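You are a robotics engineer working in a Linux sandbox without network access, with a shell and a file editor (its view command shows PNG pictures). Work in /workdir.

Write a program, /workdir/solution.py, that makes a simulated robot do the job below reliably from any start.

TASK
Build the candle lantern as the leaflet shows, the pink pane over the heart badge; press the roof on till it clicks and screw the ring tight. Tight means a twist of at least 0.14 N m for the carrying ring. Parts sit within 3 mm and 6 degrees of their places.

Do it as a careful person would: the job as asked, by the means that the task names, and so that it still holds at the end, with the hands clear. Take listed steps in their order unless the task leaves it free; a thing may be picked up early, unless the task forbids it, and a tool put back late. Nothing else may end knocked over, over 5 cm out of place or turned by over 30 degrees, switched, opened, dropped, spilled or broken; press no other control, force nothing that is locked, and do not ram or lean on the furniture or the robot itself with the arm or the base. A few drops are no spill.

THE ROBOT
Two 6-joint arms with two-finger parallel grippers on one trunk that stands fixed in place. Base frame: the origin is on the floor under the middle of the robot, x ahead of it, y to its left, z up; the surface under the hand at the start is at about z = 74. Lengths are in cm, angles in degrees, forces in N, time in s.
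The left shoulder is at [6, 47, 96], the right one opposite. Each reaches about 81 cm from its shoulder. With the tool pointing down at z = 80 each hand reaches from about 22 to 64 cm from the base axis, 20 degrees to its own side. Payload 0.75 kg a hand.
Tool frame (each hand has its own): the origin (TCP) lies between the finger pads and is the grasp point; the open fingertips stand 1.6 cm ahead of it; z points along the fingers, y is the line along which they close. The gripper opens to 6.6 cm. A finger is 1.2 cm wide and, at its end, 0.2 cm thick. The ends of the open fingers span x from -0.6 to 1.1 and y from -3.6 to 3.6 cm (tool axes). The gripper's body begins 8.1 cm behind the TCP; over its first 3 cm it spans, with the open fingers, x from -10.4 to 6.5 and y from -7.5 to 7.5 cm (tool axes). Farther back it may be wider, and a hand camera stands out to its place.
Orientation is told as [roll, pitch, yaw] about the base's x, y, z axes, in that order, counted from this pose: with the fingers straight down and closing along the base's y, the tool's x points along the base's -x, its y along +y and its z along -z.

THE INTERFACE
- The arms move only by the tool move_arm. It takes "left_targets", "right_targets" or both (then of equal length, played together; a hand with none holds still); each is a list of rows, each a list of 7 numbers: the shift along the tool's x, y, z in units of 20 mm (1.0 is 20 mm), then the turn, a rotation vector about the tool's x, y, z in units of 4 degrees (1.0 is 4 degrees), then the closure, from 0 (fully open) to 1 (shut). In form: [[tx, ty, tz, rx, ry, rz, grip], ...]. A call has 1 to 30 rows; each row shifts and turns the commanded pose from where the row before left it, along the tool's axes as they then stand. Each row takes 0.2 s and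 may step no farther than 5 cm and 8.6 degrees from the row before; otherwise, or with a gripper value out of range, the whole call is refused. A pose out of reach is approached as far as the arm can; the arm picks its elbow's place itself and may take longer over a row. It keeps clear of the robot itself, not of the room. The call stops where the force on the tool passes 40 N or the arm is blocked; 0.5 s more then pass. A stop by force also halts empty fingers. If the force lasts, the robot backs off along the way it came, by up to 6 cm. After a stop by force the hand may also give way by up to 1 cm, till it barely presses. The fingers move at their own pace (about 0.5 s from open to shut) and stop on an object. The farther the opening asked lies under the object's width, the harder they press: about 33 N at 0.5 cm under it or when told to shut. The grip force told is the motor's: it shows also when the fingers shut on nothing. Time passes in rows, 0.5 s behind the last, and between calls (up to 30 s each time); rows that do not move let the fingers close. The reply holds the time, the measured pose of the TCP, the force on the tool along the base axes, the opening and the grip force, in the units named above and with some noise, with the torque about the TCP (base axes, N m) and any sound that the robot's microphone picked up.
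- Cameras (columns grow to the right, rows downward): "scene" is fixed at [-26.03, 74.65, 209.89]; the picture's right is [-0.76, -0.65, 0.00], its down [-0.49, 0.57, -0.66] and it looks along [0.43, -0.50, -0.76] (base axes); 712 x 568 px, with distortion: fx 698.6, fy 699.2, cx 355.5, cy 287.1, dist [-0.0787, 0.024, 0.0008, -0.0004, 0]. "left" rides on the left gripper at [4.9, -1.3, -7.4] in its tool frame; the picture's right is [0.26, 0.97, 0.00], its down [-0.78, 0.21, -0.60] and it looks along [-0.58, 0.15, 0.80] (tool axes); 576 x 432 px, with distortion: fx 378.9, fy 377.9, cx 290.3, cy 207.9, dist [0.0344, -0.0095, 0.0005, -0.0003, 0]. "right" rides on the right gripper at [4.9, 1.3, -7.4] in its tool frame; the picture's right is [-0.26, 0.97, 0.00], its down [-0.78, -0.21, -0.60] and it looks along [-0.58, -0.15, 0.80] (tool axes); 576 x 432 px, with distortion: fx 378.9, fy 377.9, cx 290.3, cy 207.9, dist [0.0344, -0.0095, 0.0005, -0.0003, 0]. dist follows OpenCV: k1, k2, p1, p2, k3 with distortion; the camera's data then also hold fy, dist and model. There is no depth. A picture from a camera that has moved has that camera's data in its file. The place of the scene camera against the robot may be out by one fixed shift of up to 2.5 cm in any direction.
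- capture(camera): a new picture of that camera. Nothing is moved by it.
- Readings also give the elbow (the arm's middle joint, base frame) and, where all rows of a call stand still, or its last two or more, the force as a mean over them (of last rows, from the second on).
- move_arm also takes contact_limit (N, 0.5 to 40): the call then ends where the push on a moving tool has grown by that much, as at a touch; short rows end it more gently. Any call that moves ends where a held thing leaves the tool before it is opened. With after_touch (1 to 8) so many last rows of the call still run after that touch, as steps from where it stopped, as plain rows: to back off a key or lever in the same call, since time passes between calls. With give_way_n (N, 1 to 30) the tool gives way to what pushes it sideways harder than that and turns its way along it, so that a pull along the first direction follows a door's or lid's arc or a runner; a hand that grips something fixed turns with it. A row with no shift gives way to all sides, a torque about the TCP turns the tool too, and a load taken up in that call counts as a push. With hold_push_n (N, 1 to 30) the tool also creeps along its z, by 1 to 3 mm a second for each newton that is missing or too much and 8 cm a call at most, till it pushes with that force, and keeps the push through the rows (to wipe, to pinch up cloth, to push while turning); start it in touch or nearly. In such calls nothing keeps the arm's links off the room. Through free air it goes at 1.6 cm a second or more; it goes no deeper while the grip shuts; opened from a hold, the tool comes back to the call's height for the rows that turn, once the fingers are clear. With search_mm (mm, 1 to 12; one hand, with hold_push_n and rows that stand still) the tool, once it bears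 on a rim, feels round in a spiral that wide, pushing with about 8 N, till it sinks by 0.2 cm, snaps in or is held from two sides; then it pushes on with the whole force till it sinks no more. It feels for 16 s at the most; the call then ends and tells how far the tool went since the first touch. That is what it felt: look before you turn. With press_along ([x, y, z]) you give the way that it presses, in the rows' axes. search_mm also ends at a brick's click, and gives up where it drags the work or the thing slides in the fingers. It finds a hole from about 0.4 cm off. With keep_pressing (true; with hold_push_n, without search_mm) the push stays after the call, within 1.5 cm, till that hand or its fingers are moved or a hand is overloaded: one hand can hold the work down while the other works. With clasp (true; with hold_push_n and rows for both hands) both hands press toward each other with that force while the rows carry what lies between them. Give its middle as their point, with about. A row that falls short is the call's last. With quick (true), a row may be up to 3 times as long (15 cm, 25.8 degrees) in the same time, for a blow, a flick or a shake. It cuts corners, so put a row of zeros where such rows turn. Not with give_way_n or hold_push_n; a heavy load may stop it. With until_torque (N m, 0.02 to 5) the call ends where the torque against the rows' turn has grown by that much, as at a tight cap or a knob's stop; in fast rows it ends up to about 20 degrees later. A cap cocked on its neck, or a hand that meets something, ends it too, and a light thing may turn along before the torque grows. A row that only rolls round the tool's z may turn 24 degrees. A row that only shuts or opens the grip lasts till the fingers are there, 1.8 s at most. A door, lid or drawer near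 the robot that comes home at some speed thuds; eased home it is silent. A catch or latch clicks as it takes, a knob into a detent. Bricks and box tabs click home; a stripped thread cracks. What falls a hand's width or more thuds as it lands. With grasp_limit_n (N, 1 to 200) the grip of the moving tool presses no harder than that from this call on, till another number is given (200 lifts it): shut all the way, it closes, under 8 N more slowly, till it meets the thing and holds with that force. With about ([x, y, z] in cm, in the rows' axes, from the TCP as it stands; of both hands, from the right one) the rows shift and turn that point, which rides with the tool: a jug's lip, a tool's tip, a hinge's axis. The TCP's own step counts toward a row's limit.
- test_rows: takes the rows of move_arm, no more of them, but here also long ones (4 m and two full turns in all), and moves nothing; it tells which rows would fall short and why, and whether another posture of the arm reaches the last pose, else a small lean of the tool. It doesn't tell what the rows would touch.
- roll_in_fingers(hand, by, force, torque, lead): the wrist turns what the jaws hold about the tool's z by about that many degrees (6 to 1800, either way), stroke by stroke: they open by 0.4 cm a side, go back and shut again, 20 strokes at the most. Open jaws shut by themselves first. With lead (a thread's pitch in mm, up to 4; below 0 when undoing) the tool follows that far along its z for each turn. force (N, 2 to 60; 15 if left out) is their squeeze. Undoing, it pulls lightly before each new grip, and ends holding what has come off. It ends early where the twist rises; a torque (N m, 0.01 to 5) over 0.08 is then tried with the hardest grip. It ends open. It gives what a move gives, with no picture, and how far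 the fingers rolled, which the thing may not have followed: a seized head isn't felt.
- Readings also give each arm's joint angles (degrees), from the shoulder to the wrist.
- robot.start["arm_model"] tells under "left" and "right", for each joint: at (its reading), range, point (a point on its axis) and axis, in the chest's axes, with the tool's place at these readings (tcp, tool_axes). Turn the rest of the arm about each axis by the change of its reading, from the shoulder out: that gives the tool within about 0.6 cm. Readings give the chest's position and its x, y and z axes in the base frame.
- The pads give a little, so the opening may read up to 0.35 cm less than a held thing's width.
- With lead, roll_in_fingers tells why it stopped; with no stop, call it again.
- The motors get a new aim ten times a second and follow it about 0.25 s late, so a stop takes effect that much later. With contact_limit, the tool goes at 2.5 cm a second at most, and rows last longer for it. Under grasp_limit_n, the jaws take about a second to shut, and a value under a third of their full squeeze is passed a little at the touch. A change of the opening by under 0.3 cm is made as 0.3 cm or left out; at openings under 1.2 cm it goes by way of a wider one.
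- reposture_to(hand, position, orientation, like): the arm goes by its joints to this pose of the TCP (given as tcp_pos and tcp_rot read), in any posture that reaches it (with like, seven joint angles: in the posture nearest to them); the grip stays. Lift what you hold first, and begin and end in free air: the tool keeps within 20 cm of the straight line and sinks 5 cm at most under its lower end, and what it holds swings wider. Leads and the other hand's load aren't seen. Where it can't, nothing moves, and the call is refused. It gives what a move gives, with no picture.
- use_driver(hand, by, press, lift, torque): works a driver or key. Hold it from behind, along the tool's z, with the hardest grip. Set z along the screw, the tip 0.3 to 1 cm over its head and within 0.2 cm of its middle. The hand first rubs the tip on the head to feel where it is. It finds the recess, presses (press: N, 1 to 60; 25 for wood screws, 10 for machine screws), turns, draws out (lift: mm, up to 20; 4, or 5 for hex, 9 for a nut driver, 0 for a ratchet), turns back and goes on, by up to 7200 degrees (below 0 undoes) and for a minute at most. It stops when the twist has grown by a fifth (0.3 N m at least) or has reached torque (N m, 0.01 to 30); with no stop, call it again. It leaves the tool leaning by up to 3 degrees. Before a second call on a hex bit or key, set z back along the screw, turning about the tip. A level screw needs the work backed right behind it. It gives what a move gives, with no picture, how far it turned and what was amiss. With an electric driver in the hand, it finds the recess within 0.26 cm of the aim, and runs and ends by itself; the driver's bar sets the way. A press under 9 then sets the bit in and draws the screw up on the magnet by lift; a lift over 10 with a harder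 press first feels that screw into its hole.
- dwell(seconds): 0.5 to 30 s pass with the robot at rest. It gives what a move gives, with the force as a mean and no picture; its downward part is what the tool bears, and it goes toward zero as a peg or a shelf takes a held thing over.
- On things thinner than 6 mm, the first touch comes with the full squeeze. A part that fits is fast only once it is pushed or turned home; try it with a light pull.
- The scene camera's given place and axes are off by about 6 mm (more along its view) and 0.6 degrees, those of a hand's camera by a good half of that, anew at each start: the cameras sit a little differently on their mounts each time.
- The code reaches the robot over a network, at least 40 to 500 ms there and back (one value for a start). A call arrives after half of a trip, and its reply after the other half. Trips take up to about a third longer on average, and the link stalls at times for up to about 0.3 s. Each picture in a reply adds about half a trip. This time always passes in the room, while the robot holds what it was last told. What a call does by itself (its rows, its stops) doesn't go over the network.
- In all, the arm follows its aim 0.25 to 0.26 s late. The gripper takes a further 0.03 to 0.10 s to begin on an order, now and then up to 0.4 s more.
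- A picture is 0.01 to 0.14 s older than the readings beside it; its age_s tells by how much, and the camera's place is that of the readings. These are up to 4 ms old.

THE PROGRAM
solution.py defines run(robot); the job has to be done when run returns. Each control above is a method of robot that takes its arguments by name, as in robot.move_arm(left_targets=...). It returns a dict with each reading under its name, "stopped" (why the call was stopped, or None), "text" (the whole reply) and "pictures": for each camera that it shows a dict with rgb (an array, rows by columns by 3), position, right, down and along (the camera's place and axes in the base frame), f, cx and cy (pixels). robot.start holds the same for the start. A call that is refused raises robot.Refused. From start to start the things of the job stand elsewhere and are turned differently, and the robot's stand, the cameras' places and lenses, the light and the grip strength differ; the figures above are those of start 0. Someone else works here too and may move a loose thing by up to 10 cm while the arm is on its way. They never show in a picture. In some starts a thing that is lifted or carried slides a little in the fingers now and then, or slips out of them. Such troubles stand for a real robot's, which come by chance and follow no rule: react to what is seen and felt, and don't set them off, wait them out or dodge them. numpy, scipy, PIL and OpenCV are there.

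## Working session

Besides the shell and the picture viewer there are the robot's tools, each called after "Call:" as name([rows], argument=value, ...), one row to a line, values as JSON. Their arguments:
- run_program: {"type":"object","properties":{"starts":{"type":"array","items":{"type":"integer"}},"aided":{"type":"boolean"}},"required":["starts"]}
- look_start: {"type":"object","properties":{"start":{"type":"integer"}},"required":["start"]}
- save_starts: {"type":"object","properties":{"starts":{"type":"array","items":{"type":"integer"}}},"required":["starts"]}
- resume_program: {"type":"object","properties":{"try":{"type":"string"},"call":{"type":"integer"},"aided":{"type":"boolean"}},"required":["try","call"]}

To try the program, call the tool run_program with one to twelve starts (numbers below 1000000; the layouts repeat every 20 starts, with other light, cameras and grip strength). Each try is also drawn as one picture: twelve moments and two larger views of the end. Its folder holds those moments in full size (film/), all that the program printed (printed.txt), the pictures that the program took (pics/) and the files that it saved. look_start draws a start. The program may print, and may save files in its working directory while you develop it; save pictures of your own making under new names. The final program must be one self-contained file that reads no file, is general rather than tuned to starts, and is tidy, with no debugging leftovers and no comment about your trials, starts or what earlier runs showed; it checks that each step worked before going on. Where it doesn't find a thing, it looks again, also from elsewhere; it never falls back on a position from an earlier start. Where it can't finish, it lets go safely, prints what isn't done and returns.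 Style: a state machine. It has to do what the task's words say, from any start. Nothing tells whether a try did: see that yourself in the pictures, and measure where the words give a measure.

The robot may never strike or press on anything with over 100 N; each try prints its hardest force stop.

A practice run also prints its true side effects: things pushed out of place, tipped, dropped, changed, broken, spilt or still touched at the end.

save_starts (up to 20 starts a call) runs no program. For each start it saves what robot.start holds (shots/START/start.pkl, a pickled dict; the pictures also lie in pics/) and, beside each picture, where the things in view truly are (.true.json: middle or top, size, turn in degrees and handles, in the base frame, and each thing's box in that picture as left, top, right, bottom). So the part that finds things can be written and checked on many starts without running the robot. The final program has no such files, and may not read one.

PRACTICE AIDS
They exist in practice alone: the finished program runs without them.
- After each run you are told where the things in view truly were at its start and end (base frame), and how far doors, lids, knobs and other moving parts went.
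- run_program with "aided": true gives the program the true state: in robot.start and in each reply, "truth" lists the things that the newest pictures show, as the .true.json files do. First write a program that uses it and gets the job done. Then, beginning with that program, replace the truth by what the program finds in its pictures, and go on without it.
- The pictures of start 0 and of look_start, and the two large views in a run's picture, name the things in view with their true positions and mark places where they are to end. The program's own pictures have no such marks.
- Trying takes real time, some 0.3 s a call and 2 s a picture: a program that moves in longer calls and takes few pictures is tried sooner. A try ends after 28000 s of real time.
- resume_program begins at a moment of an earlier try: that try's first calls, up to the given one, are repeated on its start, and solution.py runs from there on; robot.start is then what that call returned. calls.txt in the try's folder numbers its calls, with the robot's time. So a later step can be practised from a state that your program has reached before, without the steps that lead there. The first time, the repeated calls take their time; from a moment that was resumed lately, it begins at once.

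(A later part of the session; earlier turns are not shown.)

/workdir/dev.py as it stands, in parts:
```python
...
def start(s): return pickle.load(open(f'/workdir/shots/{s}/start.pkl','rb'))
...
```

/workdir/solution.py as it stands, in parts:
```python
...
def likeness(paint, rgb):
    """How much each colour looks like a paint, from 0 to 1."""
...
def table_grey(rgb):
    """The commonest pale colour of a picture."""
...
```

View /workdir/runs/036_start322/film.png

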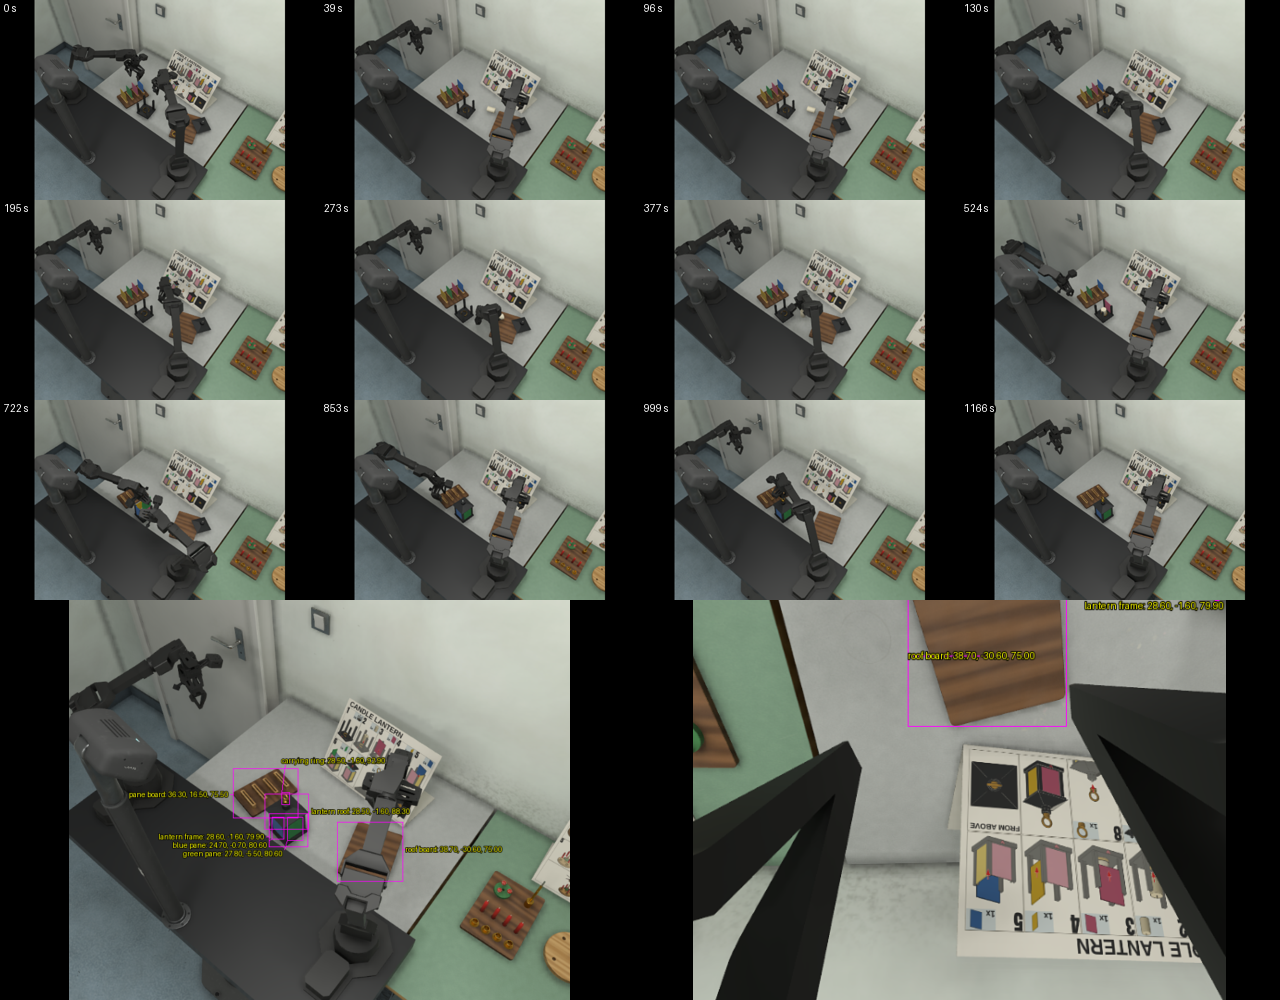

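```bash
cd /workdir && cat > p3.py <<'EOF'
import glob, cv2, numpy as np, os
fs=sorted(glob.glob('runs/036_start322/pics/*.png'))
names=[os.path.basename(f)[:-4] for f in fs]
print(len(fs), ' '.join(names[:70]))
sel=[f for f in fs if 60<=int(os.path.basename(f)[:3])<=190 and 'scene' not in f][:30]
T=[]
for f in sel:
    im=cv2.resize(cv2.imread(f)[::-1,::-1],(240,180),interpolation=cv2.INTER_AREA).copy()
    cv2.putText(im,os.path.basename(f)[:-4],(3,14),0,.45,(0,255,255),1); T.append(im)
while len(T)%6: T.append(T[0]*0)
cv2.imwrite('v/a.png',np.vstack([np.hstack(T[i:i+6]) for i in range(0,len(T),6)]))
EOF
python p3.py
```

```text
107 000_left 000_right 000_scene 005_left 008_left 010_left 013_left 017_right 019_right 022_right 024_right 029_left 031_left 034_left 036_left 040_right 043_right 046_right 048_right 053_right 057_left 062_right 074_left 077_left 079_left 084_right 086_right 089_right 092_right 095_right 097_right 101_right 104_right 123_right 126_right 128_right 131_right 135_right 150_right 152_right 156_right 167_left 169_left 171_left 175_right 177_right 179_right 183_right 185_right 188_right 201_left 206_left 207_right 225_left 227_left 230_left 232_left 235_left 245_right 249_right 262_right 264_right 267_left 270_left 273_left 284_right 287_right 300_right 302_right 305_left
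```

View /workdir/v/a.png

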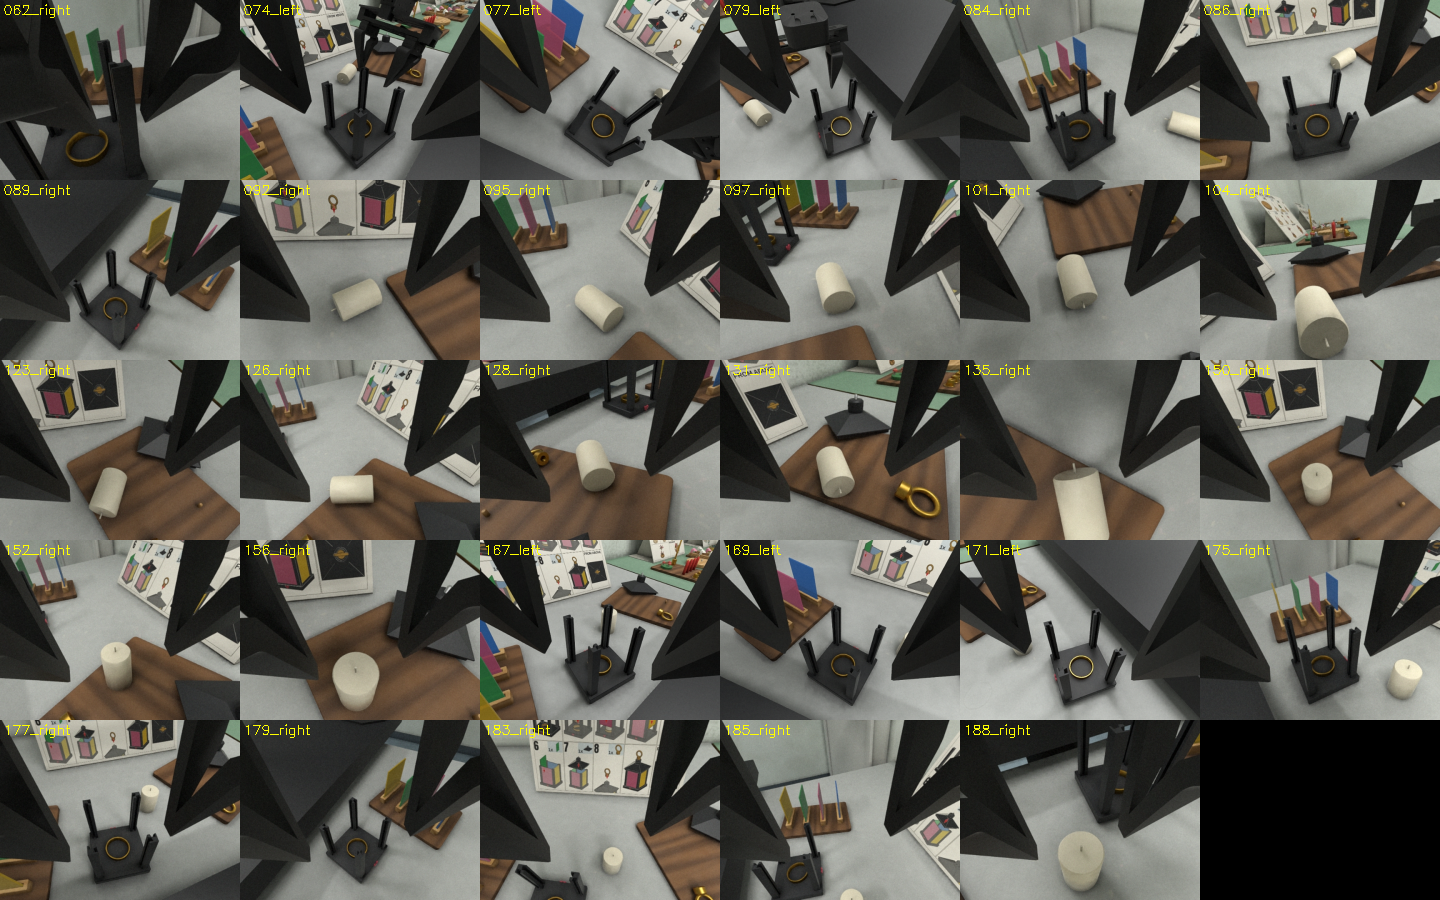

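```bash
cd /workdir && cat > chk.py <<'EOF'
import glob, cv2, numpy as np, os, sys
import solution as S
T=[]
for r in sorted(glob.glob('runs/%s_*'%sys.argv[1])):
    fs=[f for f in sorted(glob.glob(r+'/pics/*.png')) if 'scene' not in f]
    def score(f):
        rgb=cv2.imread(f)[...,::-1]; c=rgb[:260,170:410].astype(np.float32)/S.table_grey(np.ascontiguousarray(rgb))
        a=[S.likeness(p,c).mean() for p in ('pink','yellow','blue','green')]
        cream=(S.likeness('cream',c)>.8).astype(np.uint8); cream=cv2.erode(cream,np.ones((9,9))).mean()
        return np.sort(a)[1]*min(cream,.03)*(np.min(a)>.002)
    best=max(fs[len(fs)*5//10:-12],key=score)
    for f in (best, fs[-3], fs[-1]):
        im=cv2.imread(f)[::-1,::-1][110:,130:450]
        im=cv2.resize(np.clip((im/255.)**.75*265,0,255).astype(np.uint8),(176,177),interpolation=cv2.INTER_AREA).copy()
        cv2.putText(im,r[14:]+' '+os.path.basename(f)[:5],(3,14),0,.45,(0,255,255),1); T.append(im)
while len(T)%9: T.append(T[0]*0)
cv2.imwrite('v/a.png',np.vstack([np.hstack(T[i:i+9]) for i in range(0,len(T),9)]))
EOF
python chk.py 036 && echo ok
cat > p3.py <<'EOF'
import numpy as np
# frame x,y,yaw ; pane: x,y,yaw ; roof x,y,yaw (true values printed at the end of run 036)
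D={322:((28.6,-1.6,78),dict(b=(24.7,-.7,-102),g=(27.8,-5.5,-12)),(28.5,-1.6,-102)),
323:((32.5,.3,169),dict(p=(33.3,4.1,169),b=(31.8,-3.7,169)),(32.5,.2,79)),
326:((32.1,-1.9,84),dict(y=(32.5,2.1,174),b=(28.1,-1.5,-96),g=(31.7,-5.9,-6)),(32,-1.9,-7)),
327:((33.1,-1.8,-13),dict(p=(32.2,-5.5,-13),g=(29.2,-.8,77)),(33.1,-1.7,-13)),
328:((29.6,.6,-26),dict(p=(28,-2.9,-26),y=(33.3,-1.1,64),b=(31.4,4.3,-25),g=(26.1,2.3,-116)),(29.7,.7,65)),
332:((29,-1.6,-109),dict(p=(25.3,-.3,71),y=(27.7,-5.4,161),b=(32.9,-3,-109),g=(30.4,2.1,-19)),(29.1,-1.7,-109)),
333:((28.5,-1.9,66),dict(p=(32,-3.5,-114),b=(24.7,-.3,-114),g=(26.7,-5.5,-24)),(28.4,-1.8,-114)),
334:((28.9,-1.4,60),dict(p=(32.3,-3.4,-120),y=(30.9,2.1,150),b=(25.4,.6,60),g=(26.8,-4.8,-30)),(28.8,-1.3,150)),
335:((29.2,-1.6,145),dict(y=(25.8,.6,55),b=(26.8,-5,-35),g=(32.4,-4,55)),(29.1,-1.7,55)),
336:((32.4,-.9,161),dict(y=(28.6,.2,71),b=(31.1,-4.8,-19)),(32.4,-1,-109)),
337:((28.7,-.7,-114),dict(p=(25.2,.9,-114),y=(27.2,-4.4,156),b=(32.5,-2.4,66)),(28.8,-.8,155)),
338:((28.6,-11,-7),dict(p=(28.2,-14.9,172),b=(29.2,-7,-7),g=(24.7,-10.4,-97)),(28.7,-10.9,-97))}
for s,((x,y,a),P,R) in D.items():
    c,n=np.cos(np.radians(a)),np.sin(np.radians(a)); M=np.array([[c,n],[-n,c]])
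    print(s,' '.join('%s(%.1f %.1f %d)'%(k,*(M@(v[0]-x,v[1]-y)),(v[2]-a+45)%90-45) for k,v in {**P,'roof':R}.items()))
EOF
python p3.py
```

```text
ok
322 b(0.1 4.0 0) g(-4.0 -0.0 0) roof(-0.0 0.1 0)
323 p(-0.1 -3.9 0) b(-0.1 4.1 0) roof(-0.0 0.1 0)
326 y(4.0 0.0 0) b(-0.0 4.0 0) g(-4.0 -0.0 0) roof(-0.0 0.1 -1)
327 p(-0.0 -3.8 0) g(-4.0 0.1 0) roof(-0.0 0.1 0)
328 p(0.1 -3.8 0) y(4.1 0.1 0) b(-0.0 4.1 1) g(-3.9 -0.0 0) roof(0.0 0.1 1)
332 p(-0.0 -3.9 0) y(4.0 0.0 0) b(0.1 4.1 0) g(-4.0 0.1 0) roof(0.1 0.1 0)
333 p(-0.0 -3.8 0) b(-0.1 4.1 0) g(-4.0 0.2 0) roof(0.1 0.1 0)
334 p(-0.0 -3.9 0) y(4.0 0.0 0) b(-0.0 4.0 0) g(-4.0 0.1 0) roof(0.0 0.1 0)
335 y(4.0 0.1 0) b(0.0 4.2 0) g(-4.0 0.1 0) roof(0.0 0.1 0)
336 y(4.0 0.2 0) b(-0.0 4.1 0) roof(-0.0 0.1 0)
337 p(-0.0 -3.8 0) y(4.0 0.1 0) b(0.0 4.2 0) roof(0.1 0.1 -1)
338 p(0.1 -3.9 -1) b(0.1 4.0 0) g(-3.9 0.1 0) roof(0.1 0.1 0)
```

View /workdir/v/a.png

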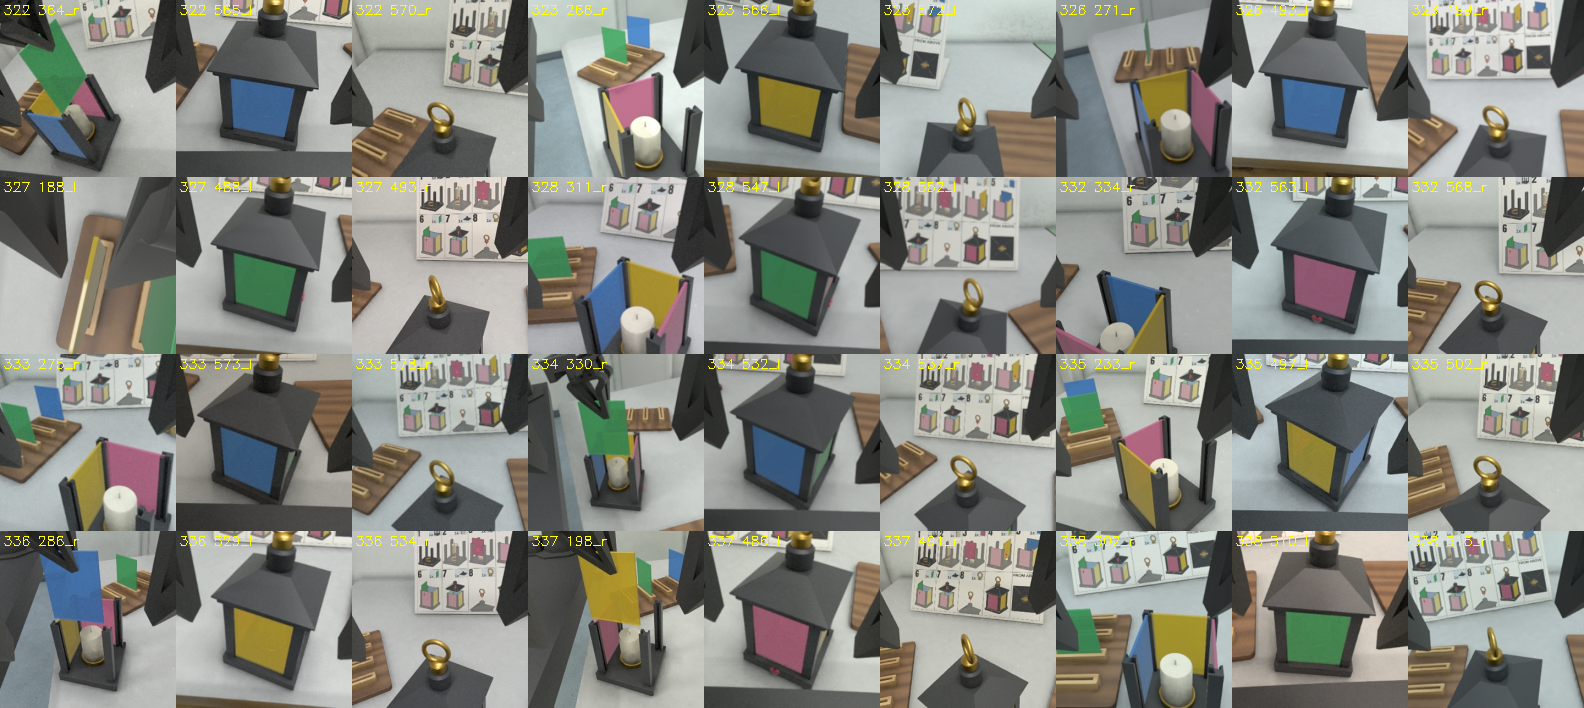

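```bash
cd /workdir && grep -i -E "slipped|left the tool" runs/*/printed.txt | cut -c1-130 | sort | uniq -c | head -40; ls -d runs/0[2-3]* | wc -l; cat > p3.py <<'EOF'
import glob, cv2, numpy as np, os, re
T=[]
for s in (327,323,336,337):
    fs=[f for f in sorted(glob.glob('runs/036_start%d/pics/*.png'%s)) if 'scene' not in f]
    seq=''.join(os.path.basename(f)[4] for f in fs)
    k=[m.start() for m in re.finditer('lllrr',seq)]
    print(s,seq,k)
    i=[q for q in k if q<len(seq)-12][-1]
    for f in fs[i+3:i+9]:
        im=cv2.imread(f)[::-1,::-1][60:,80:500]
        im=cv2.resize(np.clip((im/255.)**.75*265,0,255).astype(np.uint8),(210,186),interpolation=cv2.INTER_AREA).copy()
        cv2.putText(im,'%d '%s+os.path.basename(f)[:5],(3,14),0,.45,(0,255,255),1); T.append(im)
cv2.imwrite('v/a.png',np.vstack([np.hstack(T[i:i+6]) for i in range(0,len(T),6)]))
EOF
python p3.py
```

```text
      3 runs/022_start23/printed.txt:Setback: the right arm was stopped: stopped in row 5 (right hand): the held thing left the tool; the 
      2 runs/022_start23/printed.txt:Setback: the right arm was stopped: stopped in row 6 (right hand): the held thing left the tool; the 
      1 runs/022_start24/printed.txt:Setback: the right arm was stopped: stopped in row 14 (right hand): the held thing left the tool; the
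      4 runs/022_start24/printed.txt:Setback: the right arm was stopped: stopped in row 5 (right hand): the held thing left the tool; the 
      1 runs/022_start24/printed.txt:Setback: the right arm was stopped: stopped in row 8 (right hand): the held thing left the tool; the 
      1 runs/022_start27/printed.txt:Setback: the right arm was stopped: stopped in row 10 (right hand): the held thing left the tool; the
      3 runs/022_start27/printed.txt:Setback: the right arm was stopped: stopped in row 5 (right hand): the held thing left the tool; the 
      1 runs/022_start27/printed.txt:Setback: the right arm was stopped: stopped in row 6 (right hand): the held thing left the tool; the 
      1 runs/022_start27/printed.txt:Setback: the right arm was stopped: stopped in row 7 (right hand): the held thing left the tool; the 
      1 runs/022_start30/printed.txt:Setback: the right arm was stopped: stopped in row 5 (right hand): the held thing left the tool; the 
      1 runs/022_start30/printed.txt:Setback: the right arm was stopped: stopped in row 7 (right hand): the held thing left the tool; the 
      1 runs/022_start30/printed.txt:Setback: the right arm was stopped: stopped in row 8 (right hand): the held thing left the tool; the 
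      1 runs/022_start31/printed.txt:Setback: the right arm was stopped: stopped in row 8 (right hand): the held thing left the tool; the 
      1 runs/026_start64/printed.txt:Setback: the right arm was stopped: stopped in row 6 (right hand): the held thing left the tool; the 
      1 runs/026_start75/printed.txt:Setback: the right arm was stopped: stopped in row 7 (right hand): the held thing left the tool; the 
      1 runs/027_start91/printed.txt:Setback: the right arm was stopped: stopped in row 7 (right hand): the held thing left the tool; the 
      1 runs/032_start118/printed.txt:Setback: the candle has slipped out of the fingers.
      1 runs/032_start148/printed.txt:Setback: the candle has slipped out of the fingers.
      1 runs/032_start148/printed.txt:Setback: the ring has slipped out of the fingers.
      1 runs/035_start248/printed.txt:Setback: the ring has slipped out of the fingers.
      1 runs/036_start322/printed.txt:Setback: the right arm was stopped: stopped in row 8 (right hand): the held thing left the tool; the
108
327 lrllllrrrrllllrrrrrlllrrrrrrllrlllllrrrrlllrrrrlllrrrrlllrrrrrrrllrllrrrllrllrllrllrr [3, 11, 19, 33, 40, 47, 54]
323 lrllllrrrrllllrrrrrlllrrrrrrllrlllllllllllllllrlllllrrrrlllrrrrlllrrrrlllrrrrrrrllrllrrrrrrllrllrllrllll [3, 11, 19, 49, 56, 63, 70]
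336 lrllllrrrrllllrrrrrlllrrrrrrrrrrrrrrllrlllllrrrrlllrrrrlllrrrrlllrrrrrrrllrllrrrllrllrllrllrr [3, 11, 19, 41, 48, 55, 62]
337 lrllllrrrrllllrrrrrlllrrrrrrllrlllllrrrrlllrrrrlllrrrrlllrrrrrrrllrllrrrrrrllrllrllrllrr [3, 11, 19, 33, 40, 47, 54]
```

View /workdir/v/a.png

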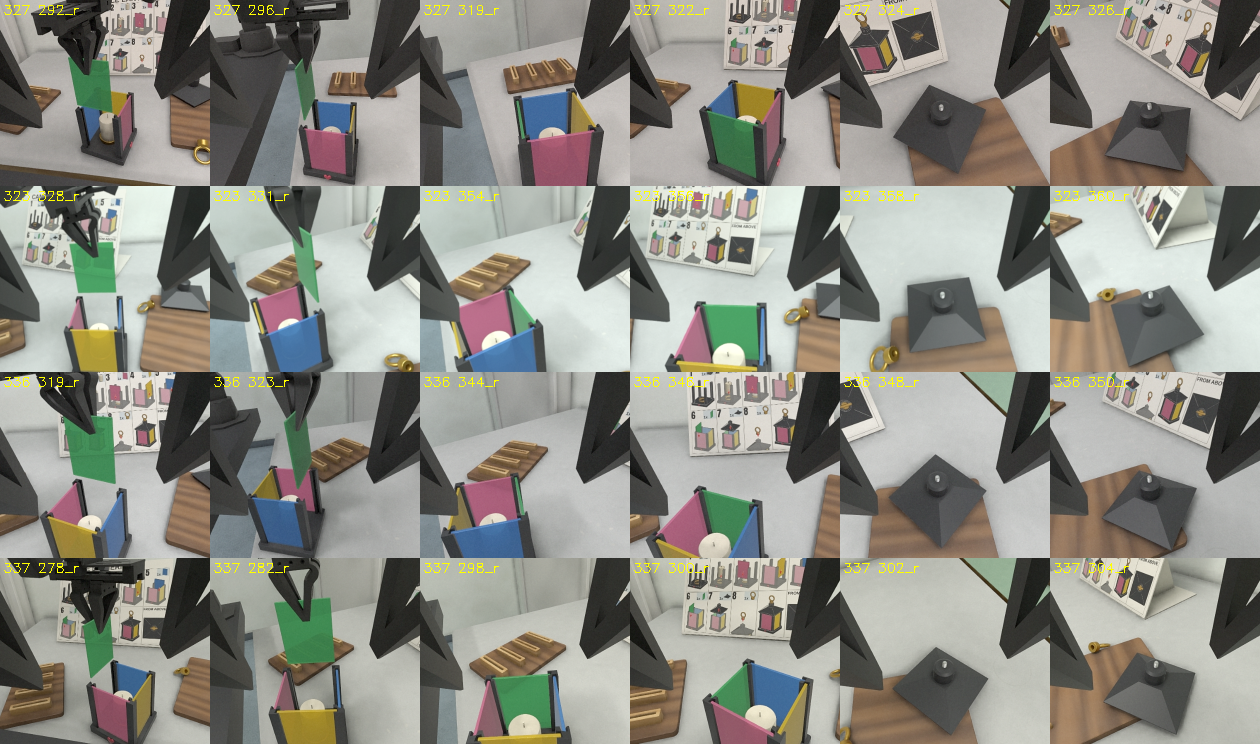

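```bash
cd /workdir && for r in 026_start64 026_start75 027_start91 032_start118 032_start148; do echo "== $r"; grep -E -B5 "SETBACK.*(slipped|left the tool)" runs/$r/dbg.txt | grep -v chosen | cut -c1-150; done
```

```text
== 026_start64
311 665s last look ring (0.97 195 [-1.9 1.0 0.1 -0.2 -0.2 -0.0])
316 673s closed 0.68 0.60
316 673s took [0.3 -0.7 -1.1 -0.4 0.2 -0.2]
317 675s REPLY move_arm stopped in row 6 (right hand): the held thing left the tool; the commanded pose is now the measured one {}
317 675s SETBACK the right arm was stopped: stopped in row 6 (right hand): the held thing left the tool; the commanded pose is now the measured one
== 026_start75
104 254s closed 3.66 3.80
104 254s took [1.5 0.7 0.9 -0.1 -0.2 -0.1]
105 256s lifted 1.37
105 256s == STATE fit_candle
106 259s REPLY move_arm stopped in row 7 (right hand): the held thing left the tool; the commanded pose is now the measured one {}
106 259s SETBACK the right arm was stopped: stopped in row 7 (right hand): the held thing left the tool; the commanded pose is now the measured one
== 027_start91
368 846s last look ring (0.83 192 [-0.4 -1.7 -0.8 0.3 0.4 -1.1])
374 856s closed 3.36 3.45
374 856s took [0.8 0.3 1.8 0.2 -0.1 -0.1]
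375 858s REPLY move_arm stopped in row 7 (right hand): the held thing left the tool; the commanded pose is now the measured one {}
375 858s SETBACK the right arm was stopped: stopped in row 7 (right hand): the held thing left the tool; the commanded pose is now the measured one
== 032_start118
113 284s last look candle (0.90 120 [0.3 -0.6 -0.2 0.3 0.1 0.1])
117 291s closed 3.64 3.80
117 291s took [0.3 -0.4 0.5 0.0 -0.0 -0.1]
118 294s lifted -0.82
119 296s REPLY move_arm stopped in row 5 (right hand): the held thing left the tool; the commanded pose is now the measured one {'heard': 'thud'}
120 298s SETBACK the candle has slipped out of the fingers
== 032_start148
80 197s last look candle (1.00 161 [1.3 -0.6 0.1 0.2 0.1 0.1])
83 202s closed 3.63 3.80
83 202s took [0.3 0.5 0.0 0.2 -0.2 0.1]
84 205s REPLY move_arm stopped in row 6 (right hand): the held thing left the tool; the commanded pose is now the measured one {}
85 206s SETBACK the candle has slipped out of the fingers
--
413 954s last look ring (0.81 101 [-1.1 0.8 -0.4 -0.2 0.3 -0.3])
418 964s closed 4.52 4.45
418 964s took [-0.1 0.9 2.9 0.3 0.0 0.1]
419 966s REPLY move_arm stopped in row 7 (right hand): the held thing left the tool; the commanded pose is now the measured one {}
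420 967s SETBACK the ring has slipped out of the fingers
```

```bash
cd /workdir; md5sum solution.py
```

```text
4174b1a3d933ae31729840c94d9b1f0c  solution.py
```

Call:
run_program(starts=[340,341,344,345,349,350,351,359,348,353,342,358])

```text
start 340: the program ran to its end; ended at 966 s after 448 calls; force stops 0; side effects: none; picture: runs/037_start340/film.png
truly, at the start (base frame, cm): lantern frame middle [36.9, 5.4, 79.9], turned -138.0 degrees; cream lantern candle middle [30.0, -27.0, 78.1], turned -127.0 degrees; pink pane middle [45.1, 24.0, 80.3], turned -76.0 degrees; yellow pane middle [35.4, 21.6, 80.3], turned -76.0 degrees; blue pane middle [50.0, 25.2, 80.3], turned -76.0 degrees; green pane middle [40.3, 22.8, 80.3], turned -76.0 degrees; lantern roof middle [47.1, -24.9, 78.1], turned -158.0 degrees; carrying ring middle [41.0, -12.3, 75.9], turned 157.0 degrees; pane board middle [42.7, 23.4, 75.5], turned -76.0 degrees; roof board middle [38.1, -17.2, 75.0], turned -71.0 degrees; lantern leaflet middle [70.5, 11.3, 87.3], turned -77.0 degrees
truly, at the end (base frame, cm): lantern frame middle [27.6, -1.3, 79.9], turned -125.0 degrees; pink pane middle [24.4, 0.9, 80.6], turned -124.0 degrees; yellow pane middle [25.4, -4.6, 80.6], turned -35.0 degrees; blue pane middle [31.0, -3.7, 80.6], turned -125.0 degrees; lantern roof middle [27.7, -1.3, 88.3], turned -125.0 degrees; carrying ring middle [27.7, -1.3, 92.9], turned -80.0 degrees; pane board middle [42.7, 23.4, 75.5], turned -76.0 degrees; roof board middle [38.2, -17.2, 75.0], turned -71.0 degrees
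Setback: the right arm was stopped: stopped in row 4 (right hand): the held thing left the tool; the commanded pose is now the measured one.
The lantern is built.

start 341: the program ran to its end; ended at 1216 s after 563 calls; force stops 0; side effects: none; picture: runs/037_start341/film.png
truly, at the start (base frame, cm): lantern frame middle [48.7, -4.4, 79.9], turned 151.0 degrees; cream lantern candle middle [37.6, -21.7, 78.1], turned 81.0 degrees; pink pane middle [50.3, 24.0, 80.3], turned -77.0 degrees; yellow pane middle [40.5, 21.7, 80.3], turned -77.0 degrees; blue pane middle [55.1, 25.1, 80.3], turned -77.0 degrees; green pane middle [45.4, 22.8, 80.3], turned -77.0 degrees; lantern roof middle [51.9, -28.6, 78.3], turned -128.0 degrees; carrying ring middle [35.2, -32.5, 75.0], turned -126.0 degrees; pane board middle [47.8, 23.4, 75.5], turned -77.0 degrees; roof board middle [44.6, -24.1, 75.0], turned -102.0 degrees
truly, at the end (base frame, cm): lantern frame middle [32.5, -1.8, 79.9], turned 161.0 degrees; pink pane middle [33.8, 1.8, 80.6], turned 160.0 degrees; yellow pane middle [28.7, -0.6, 80.6], turned 71.0 degrees; blue pane middle [31.2, -5.8, 80.6], turned -20.0 degrees; lantern roof middle [32.5, -1.9, 88.3], turned -110.0 degrees; carrying ring middle [32.5, -1.9, 92.9], turned 70.0 degrees; roof board middle [44.6, -24.1, 75.0], turned -102.0 degrees; pane board middle [47.6, 23.4, 75.5], turned -77.0 degrees
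Setback: the frame is no longer where it was.
The lantern is built.

start 344: the program ran to its end; ended at 984 s after 470 calls; force stops 0; side effects: none; picture: runs/037_start344/film.png
truly, at the start (base frame, cm): lantern frame middle [46.5, 1.0, 79.9], turned 162.0 degrees; cream lantern candle middle [30.2, -17.0, 78.1], turned 145.0 degrees; pink pane middle [51.4, 19.0, 80.3], turned -93.0 degrees; yellow pane middle [41.5, 19.5, 80.3], turned -93.0 degrees; blue pane middle [56.4, 18.7, 80.3], turned -93.0 degrees; green pane middle [46.5, 19.2, 80.3], turned -93.0 degrees; lantern roof middle [49.2, -13.4, 77.9], turned -3.0 degrees; carrying ring middle [32.3, -34.0, 75.0], turned -114.0 degrees; pane board middle [48.9, 19.1, 75.5], turned -93.0 degrees; roof board middle [39.8, -23.2, 75.0], turned -84.0 degrees
truly, at the end (base frame, cm): lantern frame middle [32.6, -3.7, 79.9], turned 159.0 degrees; pink pane middle [34.1, -0.1, 80.6], turned -21.0 degrees; yellow pane middle [28.8, -2.4, 80.6], turned -111.0 degrees; blue pane middle [31.2, -7.6, 80.6], turned -21.0 degrees; lantern roof middle [32.6, -3.8, 88.3], turned -21.0 degrees; carrying ring middle [32.6, -3.8, 92.9], turned -169.0 degrees; roof board middle [39.8, -23.2, 75.0], turned -85.0 degrees
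The lantern is built.

start 345: the program ran to its end; ended at 1106 s after 452 calls; force stops 0; side effects: none; picture: runs/037_start345/film.png
truly, at the start (base frame, cm): lantern frame middle [54.6, -2.2, 79.9], turned -50.0 degrees; cream lantern candle middle [40.4, -16.3, 78.1], turned 54.0 degrees; pink pane middle [41.4, 22.4, 80.3], turned -110.0 degrees; yellow pane middle [32.0, 25.7, 80.3], turned -110.0 degrees; blue pane middle [46.1, 20.7, 80.3], turned -110.0 degrees; green pane middle [36.7, 24.0, 80.3], turned -110.0 degrees; lantern roof middle [50.7, -30.2, 78.3], turned -142.0 degrees; carrying ring middle [35.6, -30.0, 75.6], turned -163.0 degrees; pane board middle [39.1, 23.2, 75.5], turned -110.0 degrees; roof board middle [45.1, -24.0, 75.0], turned -105.0 degrees
truly, at the end (base frame, cm): lantern frame middle [33.7, -1.4, 79.9], turned -22.0 degrees; pink pane middle [32.3, -5.0, 80.6], turned -22.0 degrees; green pane middle [30.0, 0.2, 80.6], turned 68.0 degrees; lantern roof middle [33.7, -1.3, 88.3], turned -22.0 degrees; carrying ring middle [33.7, -1.3, 92.9], turned 83.0 degrees; pane board middle [39.1, 23.2, 75.5], turned -110.0 degrees; roof board middle [45.3, -23.8, 75.0], turned -105.0 degrees
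The lantern is built.

start 349: the program ran to its end; ended at 1204 s after 511 calls; force stops 0; side effects: none; picture: runs/037_start349/film.png
truly, at the start (base frame, cm): lantern frame middle [51.6, -2.9, 79.9], turned -9.0 degrees; cream lantern candle middle [32.3, -19.1, 75.9], turned 75.0 degrees; pink pane middle [47.5, 19.2, 80.3], turned -91.0 degrees; yellow pane middle [37.5, 19.4, 80.3], turned -91.0 degrees; blue pane middle [52.5, 19.1, 80.3], turned -91.0 degrees; green pane middle [42.5, 19.3, 80.3], turned -91.0 degrees; lantern roof middle [50.1, -24.2, 78.3], turned 58.0 degrees; carrying ring middle [42.4, -36.8, 75.4], turned 48.0 degrees; pane board middle [45.0, 19.2, 75.5], turned -91.0 degrees; roof board middle [48.7, -26.7, 75.0], turned -82.0 degrees
truly, at the end (base frame, cm): lantern frame middle [37.9, -2.2, 79.9], turned -26.0 degrees; pink pane middle [36.2, -5.7, 80.6], turned -26.0 degrees; green pane middle [34.4, -0.3, 80.6], turned -117.0 degrees; lantern roof middle [37.9, -2.1, 88.3], turned 64.0 degrees; carrying ring middle [37.9, -2.1, 92.9], turned 169.0 degrees; roof board middle [48.7, -26.7, 75.0], turned -82.0 degrees; pane board middle [45.0, 19.2, 75.5], turned -91.0 degrees
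The lantern is built.

start 350: the program ran to its end; ended at 1046 s after 491 calls; force stops 0; side effects: none; picture: runs/037_start350/film.png
truly, at the start (base frame, cm): lantern frame middle [54.6, -10.5, 79.9], turned -32.0 degrees; cream lantern candle middle [30.9, -42.2, 75.9], turned 145.0 degrees; pink pane middle [49.6, 13.1, 80.3], turned -108.0 degrees; yellow pane middle [40.1, 16.2, 80.3], turned -108.0 degrees; blue pane middle [54.4, 11.6, 80.3], turned -108.0 degrees; green pane middle [44.8, 14.6, 80.3], turned -108.0 degrees; lantern roof middle [56.6, -39.1, 78.3], turned 171.0 degrees; carrying ring middle [41.3, -36.6, 76.0], turned -173.0 degrees; roof board middle [47.3, -33.2, 75.0], turned -110.0 degrees; pane board middle [47.2, 13.9, 75.5], turned -108.0 degrees; lantern leaflet middle [75.0, -5.6, 87.3], turned -87.0 degrees
truly, at the end (base frame, cm): lantern frame middle [33.8, -2.7, 79.9], turned -20.0 degrees; pink pane middle [32.6, -6.4, 80.6], turned -20.0 degrees; blue pane middle [35.3, 1.2, 80.6], turned -20.0 degrees; green pane middle [30.1, -1.2, 80.6], turned -110.0 degrees; lantern roof middle [33.9, -2.6, 88.3], turned 70.0 degrees; carrying ring middle [33.9, -2.6, 92.9], turned -155.0 degrees; roof board middle [47.3, -33.2, 75.0], turned -110.0 degrees
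The lantern is built.

start 351: the program ran to its end; ended at 1113 s after 444 calls; force stops 0; side effects: none; picture: runs/037_start351/film.png
truly, at the start (base frame, cm): lantern frame middle [43.6, 3.3, 79.9], turned 10.0 degrees; cream lantern candle middle [33.7, -19.0, 78.1], turned -91.0 degrees; pink pane middle [45.6, 32.4, 80.3], turned -77.0 degrees; yellow pane middle [35.8, 30.1, 80.3], turned -77.0 degrees; blue pane middle [50.4, 33.5, 80.3], turned -77.0 degrees; green pane middle [40.7, 31.3, 80.3], turned -77.0 degrees; lantern roof middle [50.9, -15.6, 78.3], turned 57.0 degrees; carrying ring middle [44.9, -25.0, 75.7], turned -20.0 degrees; roof board middle [43.8, -16.1, 75.0], turned -110.0 degrees; pane board middle [43.1, 31.8, 75.5], turned -77.0 degrees; lantern leaflet middle [75.0, 9.8, 87.3], turned -96.0 degrees
truly, at the end (base frame, cm): lantern frame middle [34.0, 1.9, 79.9], turned 6.0 degrees; pink pane middle [34.4, -2.0, 80.6], turned 6.0 degrees; blue pane middle [33.6, 6.0, 80.6], turned 6.0 degrees; green pane middle [29.9, 1.6, 80.6], turned 96.0 degrees; lantern roof middle [34.0, 2.0, 88.3], turned 96.0 degrees; carrying ring middle [34.0, 2.0, 92.9], turned 96.0 degrees; pane board middle [43.0, 31.8, 75.5], turned -77.0 degrees
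Setback: a move is out of the right arm's reach.
The lantern is built.

start 359: the program ran to its end; ended at 940 s after 425 calls; force stops 0; side effects: none; picture: runs/037_start359/film.png
truly, at the start (base frame, cm): lantern frame middle [40.9, -2.3, 79.9], turned 24.0 degrees; cream lantern candle middle [26.3, -25.2, 78.1], turned -111.0 degrees; pink pane middle [36.9, 20.9, 80.3], turned -79.0 degrees; yellow pane middle [27.1, 19.0, 80.3], turned -79.0 degrees; blue pane middle [41.9, 21.8, 80.3], turned -79.0 degrees; green pane middle [32.0, 20.0, 80.3], turned -79.0 degrees; lantern roof middle [37.9, -30.1, 78.3], turned -38.0 degrees; carrying ring middle [24.3, -16.4, 74.7], turned 161.0 degrees; pane board middle [34.5, 20.4, 75.5], turned -79.0 degrees; roof board middle [35.7, -27.5, 75.0], turned -89.0 degrees; lantern leaflet middle [68.2, 3.7, 87.3], turned -104.0 degrees
truly, at the end (base frame, cm): lantern frame middle [28.6, -3.0, 79.9], turned -20.0 degrees; pink pane middle [27.3, -6.7, 80.6], turned 160.0 degrees; yellow pane middle [32.4, -4.3, 80.6], turned 70.0 degrees; blue pane middle [30.0, 0.8, 80.6], turned -19.0 degrees; green pane middle [24.9, -1.6, 80.6], turned -110.0 degrees; lantern roof middle [28.6, -2.9, 88.3], turned -20.0 degrees; carrying ring middle [28.6, -2.9, 92.9], turned -154.0 degrees; roof board middle [35.7, -27.5, 75.0], turned -89.0 degrees; pane board middle [34.5, 20.5, 75.5], turned -79.0 degrees
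The lantern is built.

start 348: the program ran to its end; ended at 1157 s after 494 calls; force stops 0; side effects: none; picture: runs/037_start348/film.png
truly, at the start (base frame, cm): lantern frame middle [38.9, -0.8, 79.9], turned -31.0 degrees; cream lantern candle middle [28.8, -9.2, 75.9], turned -174.0 degrees; pink pane middle [43.7, 20.6, 80.3], turned -73.0 degrees; yellow pane middle [34.1, 17.7, 80.3], turned -73.0 degrees; blue pane middle [48.5, 22.0, 80.3], turned -73.0 degrees; green pane middle [38.9, 19.1, 80.3], turned -73.0 degrees; lantern roof middle [41.8, -20.7, 78.3], turned -52.0 degrees; carrying ring middle [20.0, -24.9, 75.0], turned -173.0 degrees; pane board middle [41.3, 19.8, 75.5], turned -73.0 degrees; roof board middle [32.1, -23.4, 75.0], turned -79.0 degrees; lantern leaflet middle [68.3, -3.8, 87.3], turned -98.0 degrees
truly, at the end (base frame, cm): lantern frame middle [29.5, 0.3, 79.9], turned -25.0 degrees; pink pane middle [27.8, -3.2, 80.6], turned -25.0 degrees; yellow pane middle [33.2, -1.3, 80.6], turned 65.0 degrees; blue pane middle [31.3, 4.0, 80.6], turned 155.0 degrees; green pane middle [26.0, 2.1, 80.6], turned -116.0 degrees; lantern roof middle [29.6, 0.4, 88.3], turned 155.0 degrees; carrying ring middle [29.6, 0.4, 92.9], turned -160.0 degrees; roof board middle [32.1, -23.4, 75.0], turned -79.0 degrees; pane board middle [41.3, 19.9, 75.5], turned -73.0 degrees
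The lantern is built.

start 353: the program ran to its end; ended at 944 s after 430 calls; force stops 0; side effects: none; picture: runs/037_start353/film.png
truly, at the start (base frame, cm): lantern frame middle [47.7, 2.7, 79.9], turned 82.0 degrees; cream lantern candle middle [44.4, -12.3, 78.1], turned 131.0 degrees; pink pane middle [47.7, 20.9, 80.3], turned -104.0 degrees; yellow pane middle [38.0, 23.3, 80.3], turned -104.0 degrees; blue pane middle [52.6, 19.7, 80.3], turned -104.0 degrees; green pane middle [42.9, 22.1, 80.3], turned -104.0 degrees; lantern roof middle [46.1, -29.1, 78.2], turned 102.0 degrees; carrying ring middle [53.3, -9.2, 75.3], turned -28.0 degrees; pane board middle [45.3, 21.5, 75.5], turned -104.0 degrees; roof board middle [43.6, -19.9, 75.0], turned -82.0 degrees; lantern leaflet middle [74.2, 3.4, 87.3], turned -81.0 degrees
truly, at the end (base frame, cm): lantern frame middle [28.5, -1.2, 79.9], turned 80.0 degrees; blue pane middle [24.5, -0.6, 80.6], turned 80.0 degrees; green pane middle [27.7, -5.2, 80.6], turned -10.0 degrees; lantern roof middle [28.4, -1.2, 88.3], turned -101.0 degrees; carrying ring middle [28.4, -1.2, 92.9], turned 79.0 degrees; pane board middle [45.3, 21.5, 75.5], turned -104.0 degrees; roof board middle [43.6, -19.9, 75.0], turned -82.0 degrees
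The lantern is built.

start 342: the program ran to its end; ended at 1065 s after 478 calls; force stops 0; side effects: none; picture: runs/037_start342/film.png
truly, at the start (base frame, cm): lantern frame middle [31.9, -0.7, 79.9], turned 95.0 degrees; cream lantern candle middle [43.6, -14.6, 75.9], turned -162.0 degrees; pink pane middle [38.8, 15.9, 80.3], turned -104.0 degrees; yellow pane middle [29.1, 18.3, 80.3], turned -104.0 degrees; blue pane middle [43.6, 14.6, 80.3], turned -104.0 degrees; green pane middle [33.9, 17.1, 80.3], turned -104.0 degrees; lantern roof middle [46.1, -39.0, 78.1], turned -122.0 degrees; carrying ring middle [29.2, -28.5, 75.9], turned -82.0 degrees; pane board middle [36.4, 16.5, 75.5], turned -104.0 degrees; roof board middle [38.6, -30.7, 75.0], turned -73.0 degrees; lantern leaflet middle [67.1, -13.7, 87.3], turned -96.0 degrees
truly, at the end (base frame, cm): lantern frame middle [28.8, -1.2, 79.9], turned 74.0 degrees; blue pane middle [24.9, -0.1, 80.6], turned 74.0 degrees; green pane middle [27.6, -5.0, 80.6], turned -15.0 degrees; lantern roof middle [28.7, -1.2, 88.3], turned -106.0 degrees; carrying ring middle [28.7, -1.2, 92.9], turned -166.0 degrees; roof board middle [38.6, -30.7, 75.0], turned -73.0 degrees; pane board middle [36.5, 16.4, 75.5], turned -104.0 degrees
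The lantern is built.

start 358: the program ran to its end; ended at 1080 s after 472 calls; force stops 0; side effects: none; picture: runs/037_start358/film.png
truly, at the start (base frame, cm): lantern frame middle [42.9, -11.3, 79.9], turned 14.0 degrees; cream lantern candle middle [31.2, -20.8, 75.9], turned 10.0 degrees; pink pane middle [38.4, 5.7, 80.3], turned -82.0 degrees; yellow pane middle [28.5, 4.4, 80.3], turned -82.0 degrees; blue pane middle [43.4, 6.4, 80.3], turned -82.0 degrees; green pane middle [33.5, 5.1, 80.3], turned -82.0 degrees; lantern roof middle [38.7, -34.2, 78.5], turned 158.0 degrees; carrying ring middle [54.1, -32.2, 74.7], turned -14.0 degrees; pane board middle [36.0, 5.4, 75.5], turned -82.0 degrees; roof board middle [40.7, -32.0, 75.0], turned -88.0 degrees; lantern leaflet middle [71.4, 1.3, 87.3], turned -72.0 degrees
truly, at the end (base frame, cm): lantern frame middle [28.9, -11.2, 79.9], turned -18.0 degrees; pink pane middle [27.8, -14.9, 80.6], turned 162.0 degrees; yellow pane middle [32.8, -12.3, 80.6], turned -108.0 degrees; green pane middle [25.2, -9.8, 80.6], turned -108.0 degrees; lantern roof middle [29.0, -11.1, 88.3], turned 72.0 degrees; carrying ring middle [29.0, -11.1, 92.9], turned -168.0 degrees; roof board middle [40.7, -32.0, 75.0], turned -88.0 degrees
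The lantern is built.
```

```bash
cd /workdir && md5sum solution.py runs/037_start340/solution.py && cat > p3.py <<'EOF'
import glob, cv2, numpy as np, os, re
T=[]
for r in sorted(glob.glob('runs/037_*')):
    s=r[14:]
    fs=[f for f in sorted(glob.glob(r+'/pics/*.png')) if 'scene' not in f]
    seq=''.join(os.path.basename(f)[4] for f in fs)
    k=[m.start() for m in re.finditer('lllrr',seq)]
    print(s,seq)
    i=[q for q in k if q<len(seq)-20][-1]
    for f in (fs[i+3],fs[i+6],fs[-3],fs[-1]):
        im=cv2.imread(f)[::-1,::-1][70:,110:470]
        im=cv2.resize(np.clip((im/255.)**.75*265,0,255).astype(np.uint8),(176,177),interpolation=cv2.INTER_AREA).copy()
        cv2.putText(im,s+' '+os.path.basename(f)[:5],(3,14),0,.45,(0,255,255),1); T.append(im)
cv2.imwrite('v/a.png',np.vstack([np.hstack(T[i:i+8]) for i in range(0,len(T),8)]))
D={340:((27.6,-1.3,-125),dict(p=(24.4,.9,-124),y=(25.4,-4.6,-35),b=(31,-3.7,-125)),(27.7,-1.3,-125)),
341:((32.5,-1.8,161),dict(p=(33.8,1.8,160),y=(28.7,-.6,71),b=(31.2,-5.8,-20)),(32.5,-1.9,-110)),
344:((32.6,-3.7,159),dict(p=(34.1,-.1,-21),y=(28.8,-2.4,-111),b=(31.2,-7.6,-21)),(32.6,-3.8,-21)),
345:((33.7,-1.4,-22),dict(p=(32.3,-5,-22),g=(30,.2,68)),(33.7,-1.3,-22)),
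349:((37.9,-2.2,-26),dict(p=(36.2,-5.7,-26),g=(34.4,-.3,-117)),(37.9,-2.1,64)),
350:((33.8,-2.7,-20),dict(p=(32.6,-6.4,-20),b=(35.3,1.2,-20),g=(30.1,-1.2,-110)),(33.9,-2.6,70)),
351:((34,1.9,6),dict(p=(34.4,-2,6),b=(33.6,6,6),g=(29.9,1.6,96)),(34,2,96)),
359:((28.6,-3,-20),dict(p=(27.3,-6.7,160),y=(32.4,-4.3,70),b=(30,.8,-19),g=(24.9,-1.6,-110)),(28.6,-2.9,-20)),
348:((29.5,.3,-25),dict(p=(27.8,-3.2,-25),y=(33.2,-1.3,65),b=(31.3,4,155),g=(26,2.1,-116)),(29.6,.4,155)),
353:((28.5,-1.2,80),dict(b=(24.5,-.6,80),g=(27.7,-5.2,-10)),(28.4,-1.2,-101)),
342:((28.8,-1.2,74),dict(b=(24.9,-.1,74),g=(27.6,-5,-15)),(28.7,-1.2,-106)),
358:((28.9,-11.2,-18),dict(p=(27.8,-14.9,162),y=(32.8,-12.3,-108),g=(25.2,-9.8,-108)),(29,-11.1,72))}
for s,((x,y,a),P,R) in D.items():
    c,n=np.cos(np.radians(a)),np.sin(np.radians(a)); M=np.array([[c,n],[-n,c]])
    print(s,' '.join('%s(%.1f %.1f %d)'%(k,*(M@(v[0]-x,v[1]-y)),(v[2]-a+45)%90-45) for k,v in {**P,'roof':R}.items()))
EOF
python p3.py
```

```text
4174b1a3d933ae31729840c94d9b1f0c  solution.py
4174b1a3d933ae31729840c94d9b1f0c  runs/037_start340/solution.py
340 lrllllrrrrllllrrrrrlllrrrrrrllrlllllrrrrlllrrrrlllrrrrlllrrrrrrrllrllrrrlllrrrrrrllrllrllrllrr
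341 lrllllrrrrllllrrrrrllllllrrrlllrrrrlrlllrrrrrrllrllrlllllrrrrlllrrrrrrlllrrrrrrlllrrrrrrrllrllrrrrrrllrllrllrllrr
342 lrllllrrrrllllrrrrrlrlllrrrrrrrrrrrllrlllllrrrrlllrrrrlllrrrrlllrrrrrrrllrllrrrllrllrllrllrr
344 lrllllrrrrllllrrrrrlllrrrrrrllrlllllrrrrlllrrrrlllrrrrlllrrrrrrrrrllrllrrrllrllrllrllrr
345 lrllllrrrrllllrrrrrlllrrrrrrllrlllllrrrrlllrrrrrrlllrrrrlllrrrrrrrllrllrrrllrllrllrllrr
348 lrllllrrrrllllrrrrrlllrrrrrrrrrrrrrrrrllrlllllrrrrlllrrrrlllrrrrlllrrrrrrrllrllrrrrrrllrllrllrllll
349 lrllllrrrrllllrrrrrlllrrrrrrrrrrrrrrrllrlllllrrrrlllrrrrlllrrrrrrlllrrrrrrrllrllrrrllrllrllrllrr
350 lrllllrrrrllllrrrrrlllrrrrrrrrrrrllrlllllrrrrlllrrrrlllrrrrlllrrrrrrrrrllrllrrrllrllrllrllrr
351 lrllllrrrrllllrrrrrlllrrrrrrllrlllllrrrrlllrrrrlllrrrrlllrrrrrrrllrllrrrllrllrllrlllrrrll
353 lrllllrrrrllllrrrrrrrlllrrrrrrllrlllllrrrrlllrrrrlllrrrrlllrrrrrrrllrllrrrllrllrllrllrr
358 lrllllrrrrllllrrrrrlllrrrrrrrrrrllrllrrllrrrlllllllrrrrlllrrrrlllrrrrrrrllrllrrrllrllrllrllrr
359 lrllllrrrrllllrrrrrlllrrrrrrllrlllllrrrrlllrrrrlllrrrrlllrrrrrrrllrllrrrllrllrllrllrr
340 p(0.0 -3.9 1) y(4.0 0.1 0) b(0.0 4.2 0) roof(-0.1 0.1 0)
341 p(-0.1 -3.8 -1) y(4.0 0.1 0) b(-0.1 4.2 -1) roof(-0.0 0.1 -1)
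344 p(-0.1 -3.9 0) y(4.0 0.1 0) b(-0.1 4.1 0) roof(-0.0 0.1 0)
345 p(0.1 -3.9 0) g(-4.0 0.1 0) roof(-0.0 0.1 0)
349 p(0.0 -3.9 0) g(-4.0 0.2 -1) roof(-0.0 0.1 0)
350 p(0.1 -3.9 0) b(0.1 4.2 0) g(-4.0 0.1 0) roof(0.1 0.1 0)
351 p(-0.0 -3.9 0) b(0.0 4.1 0) g(-4.1 0.1 0) roof(0.0 0.1 0)
359 p(0.0 -3.9 0) y(4.0 0.1 0) b(0.0 4.0 1) g(-4.0 0.1 0) roof(-0.0 0.1 0)
348 p(-0.1 -3.9 0) y(4.0 0.1 0) b(0.1 4.1 0) g(-3.9 0.2 -1) roof(0.0 0.1 0)
353 b(-0.1 4.0 0) g(-4.1 0.1 0) roof(-0.0 0.1 -1)
342 b(-0.0 4.1 0) g(-4.0 0.1 1) roof(-0.0 0.1 0)
358 p(0.1 -3.9 0) y(4.0 0.2 0) g(-4.0 0.2 0) roof(0.1 0.1 0)
```

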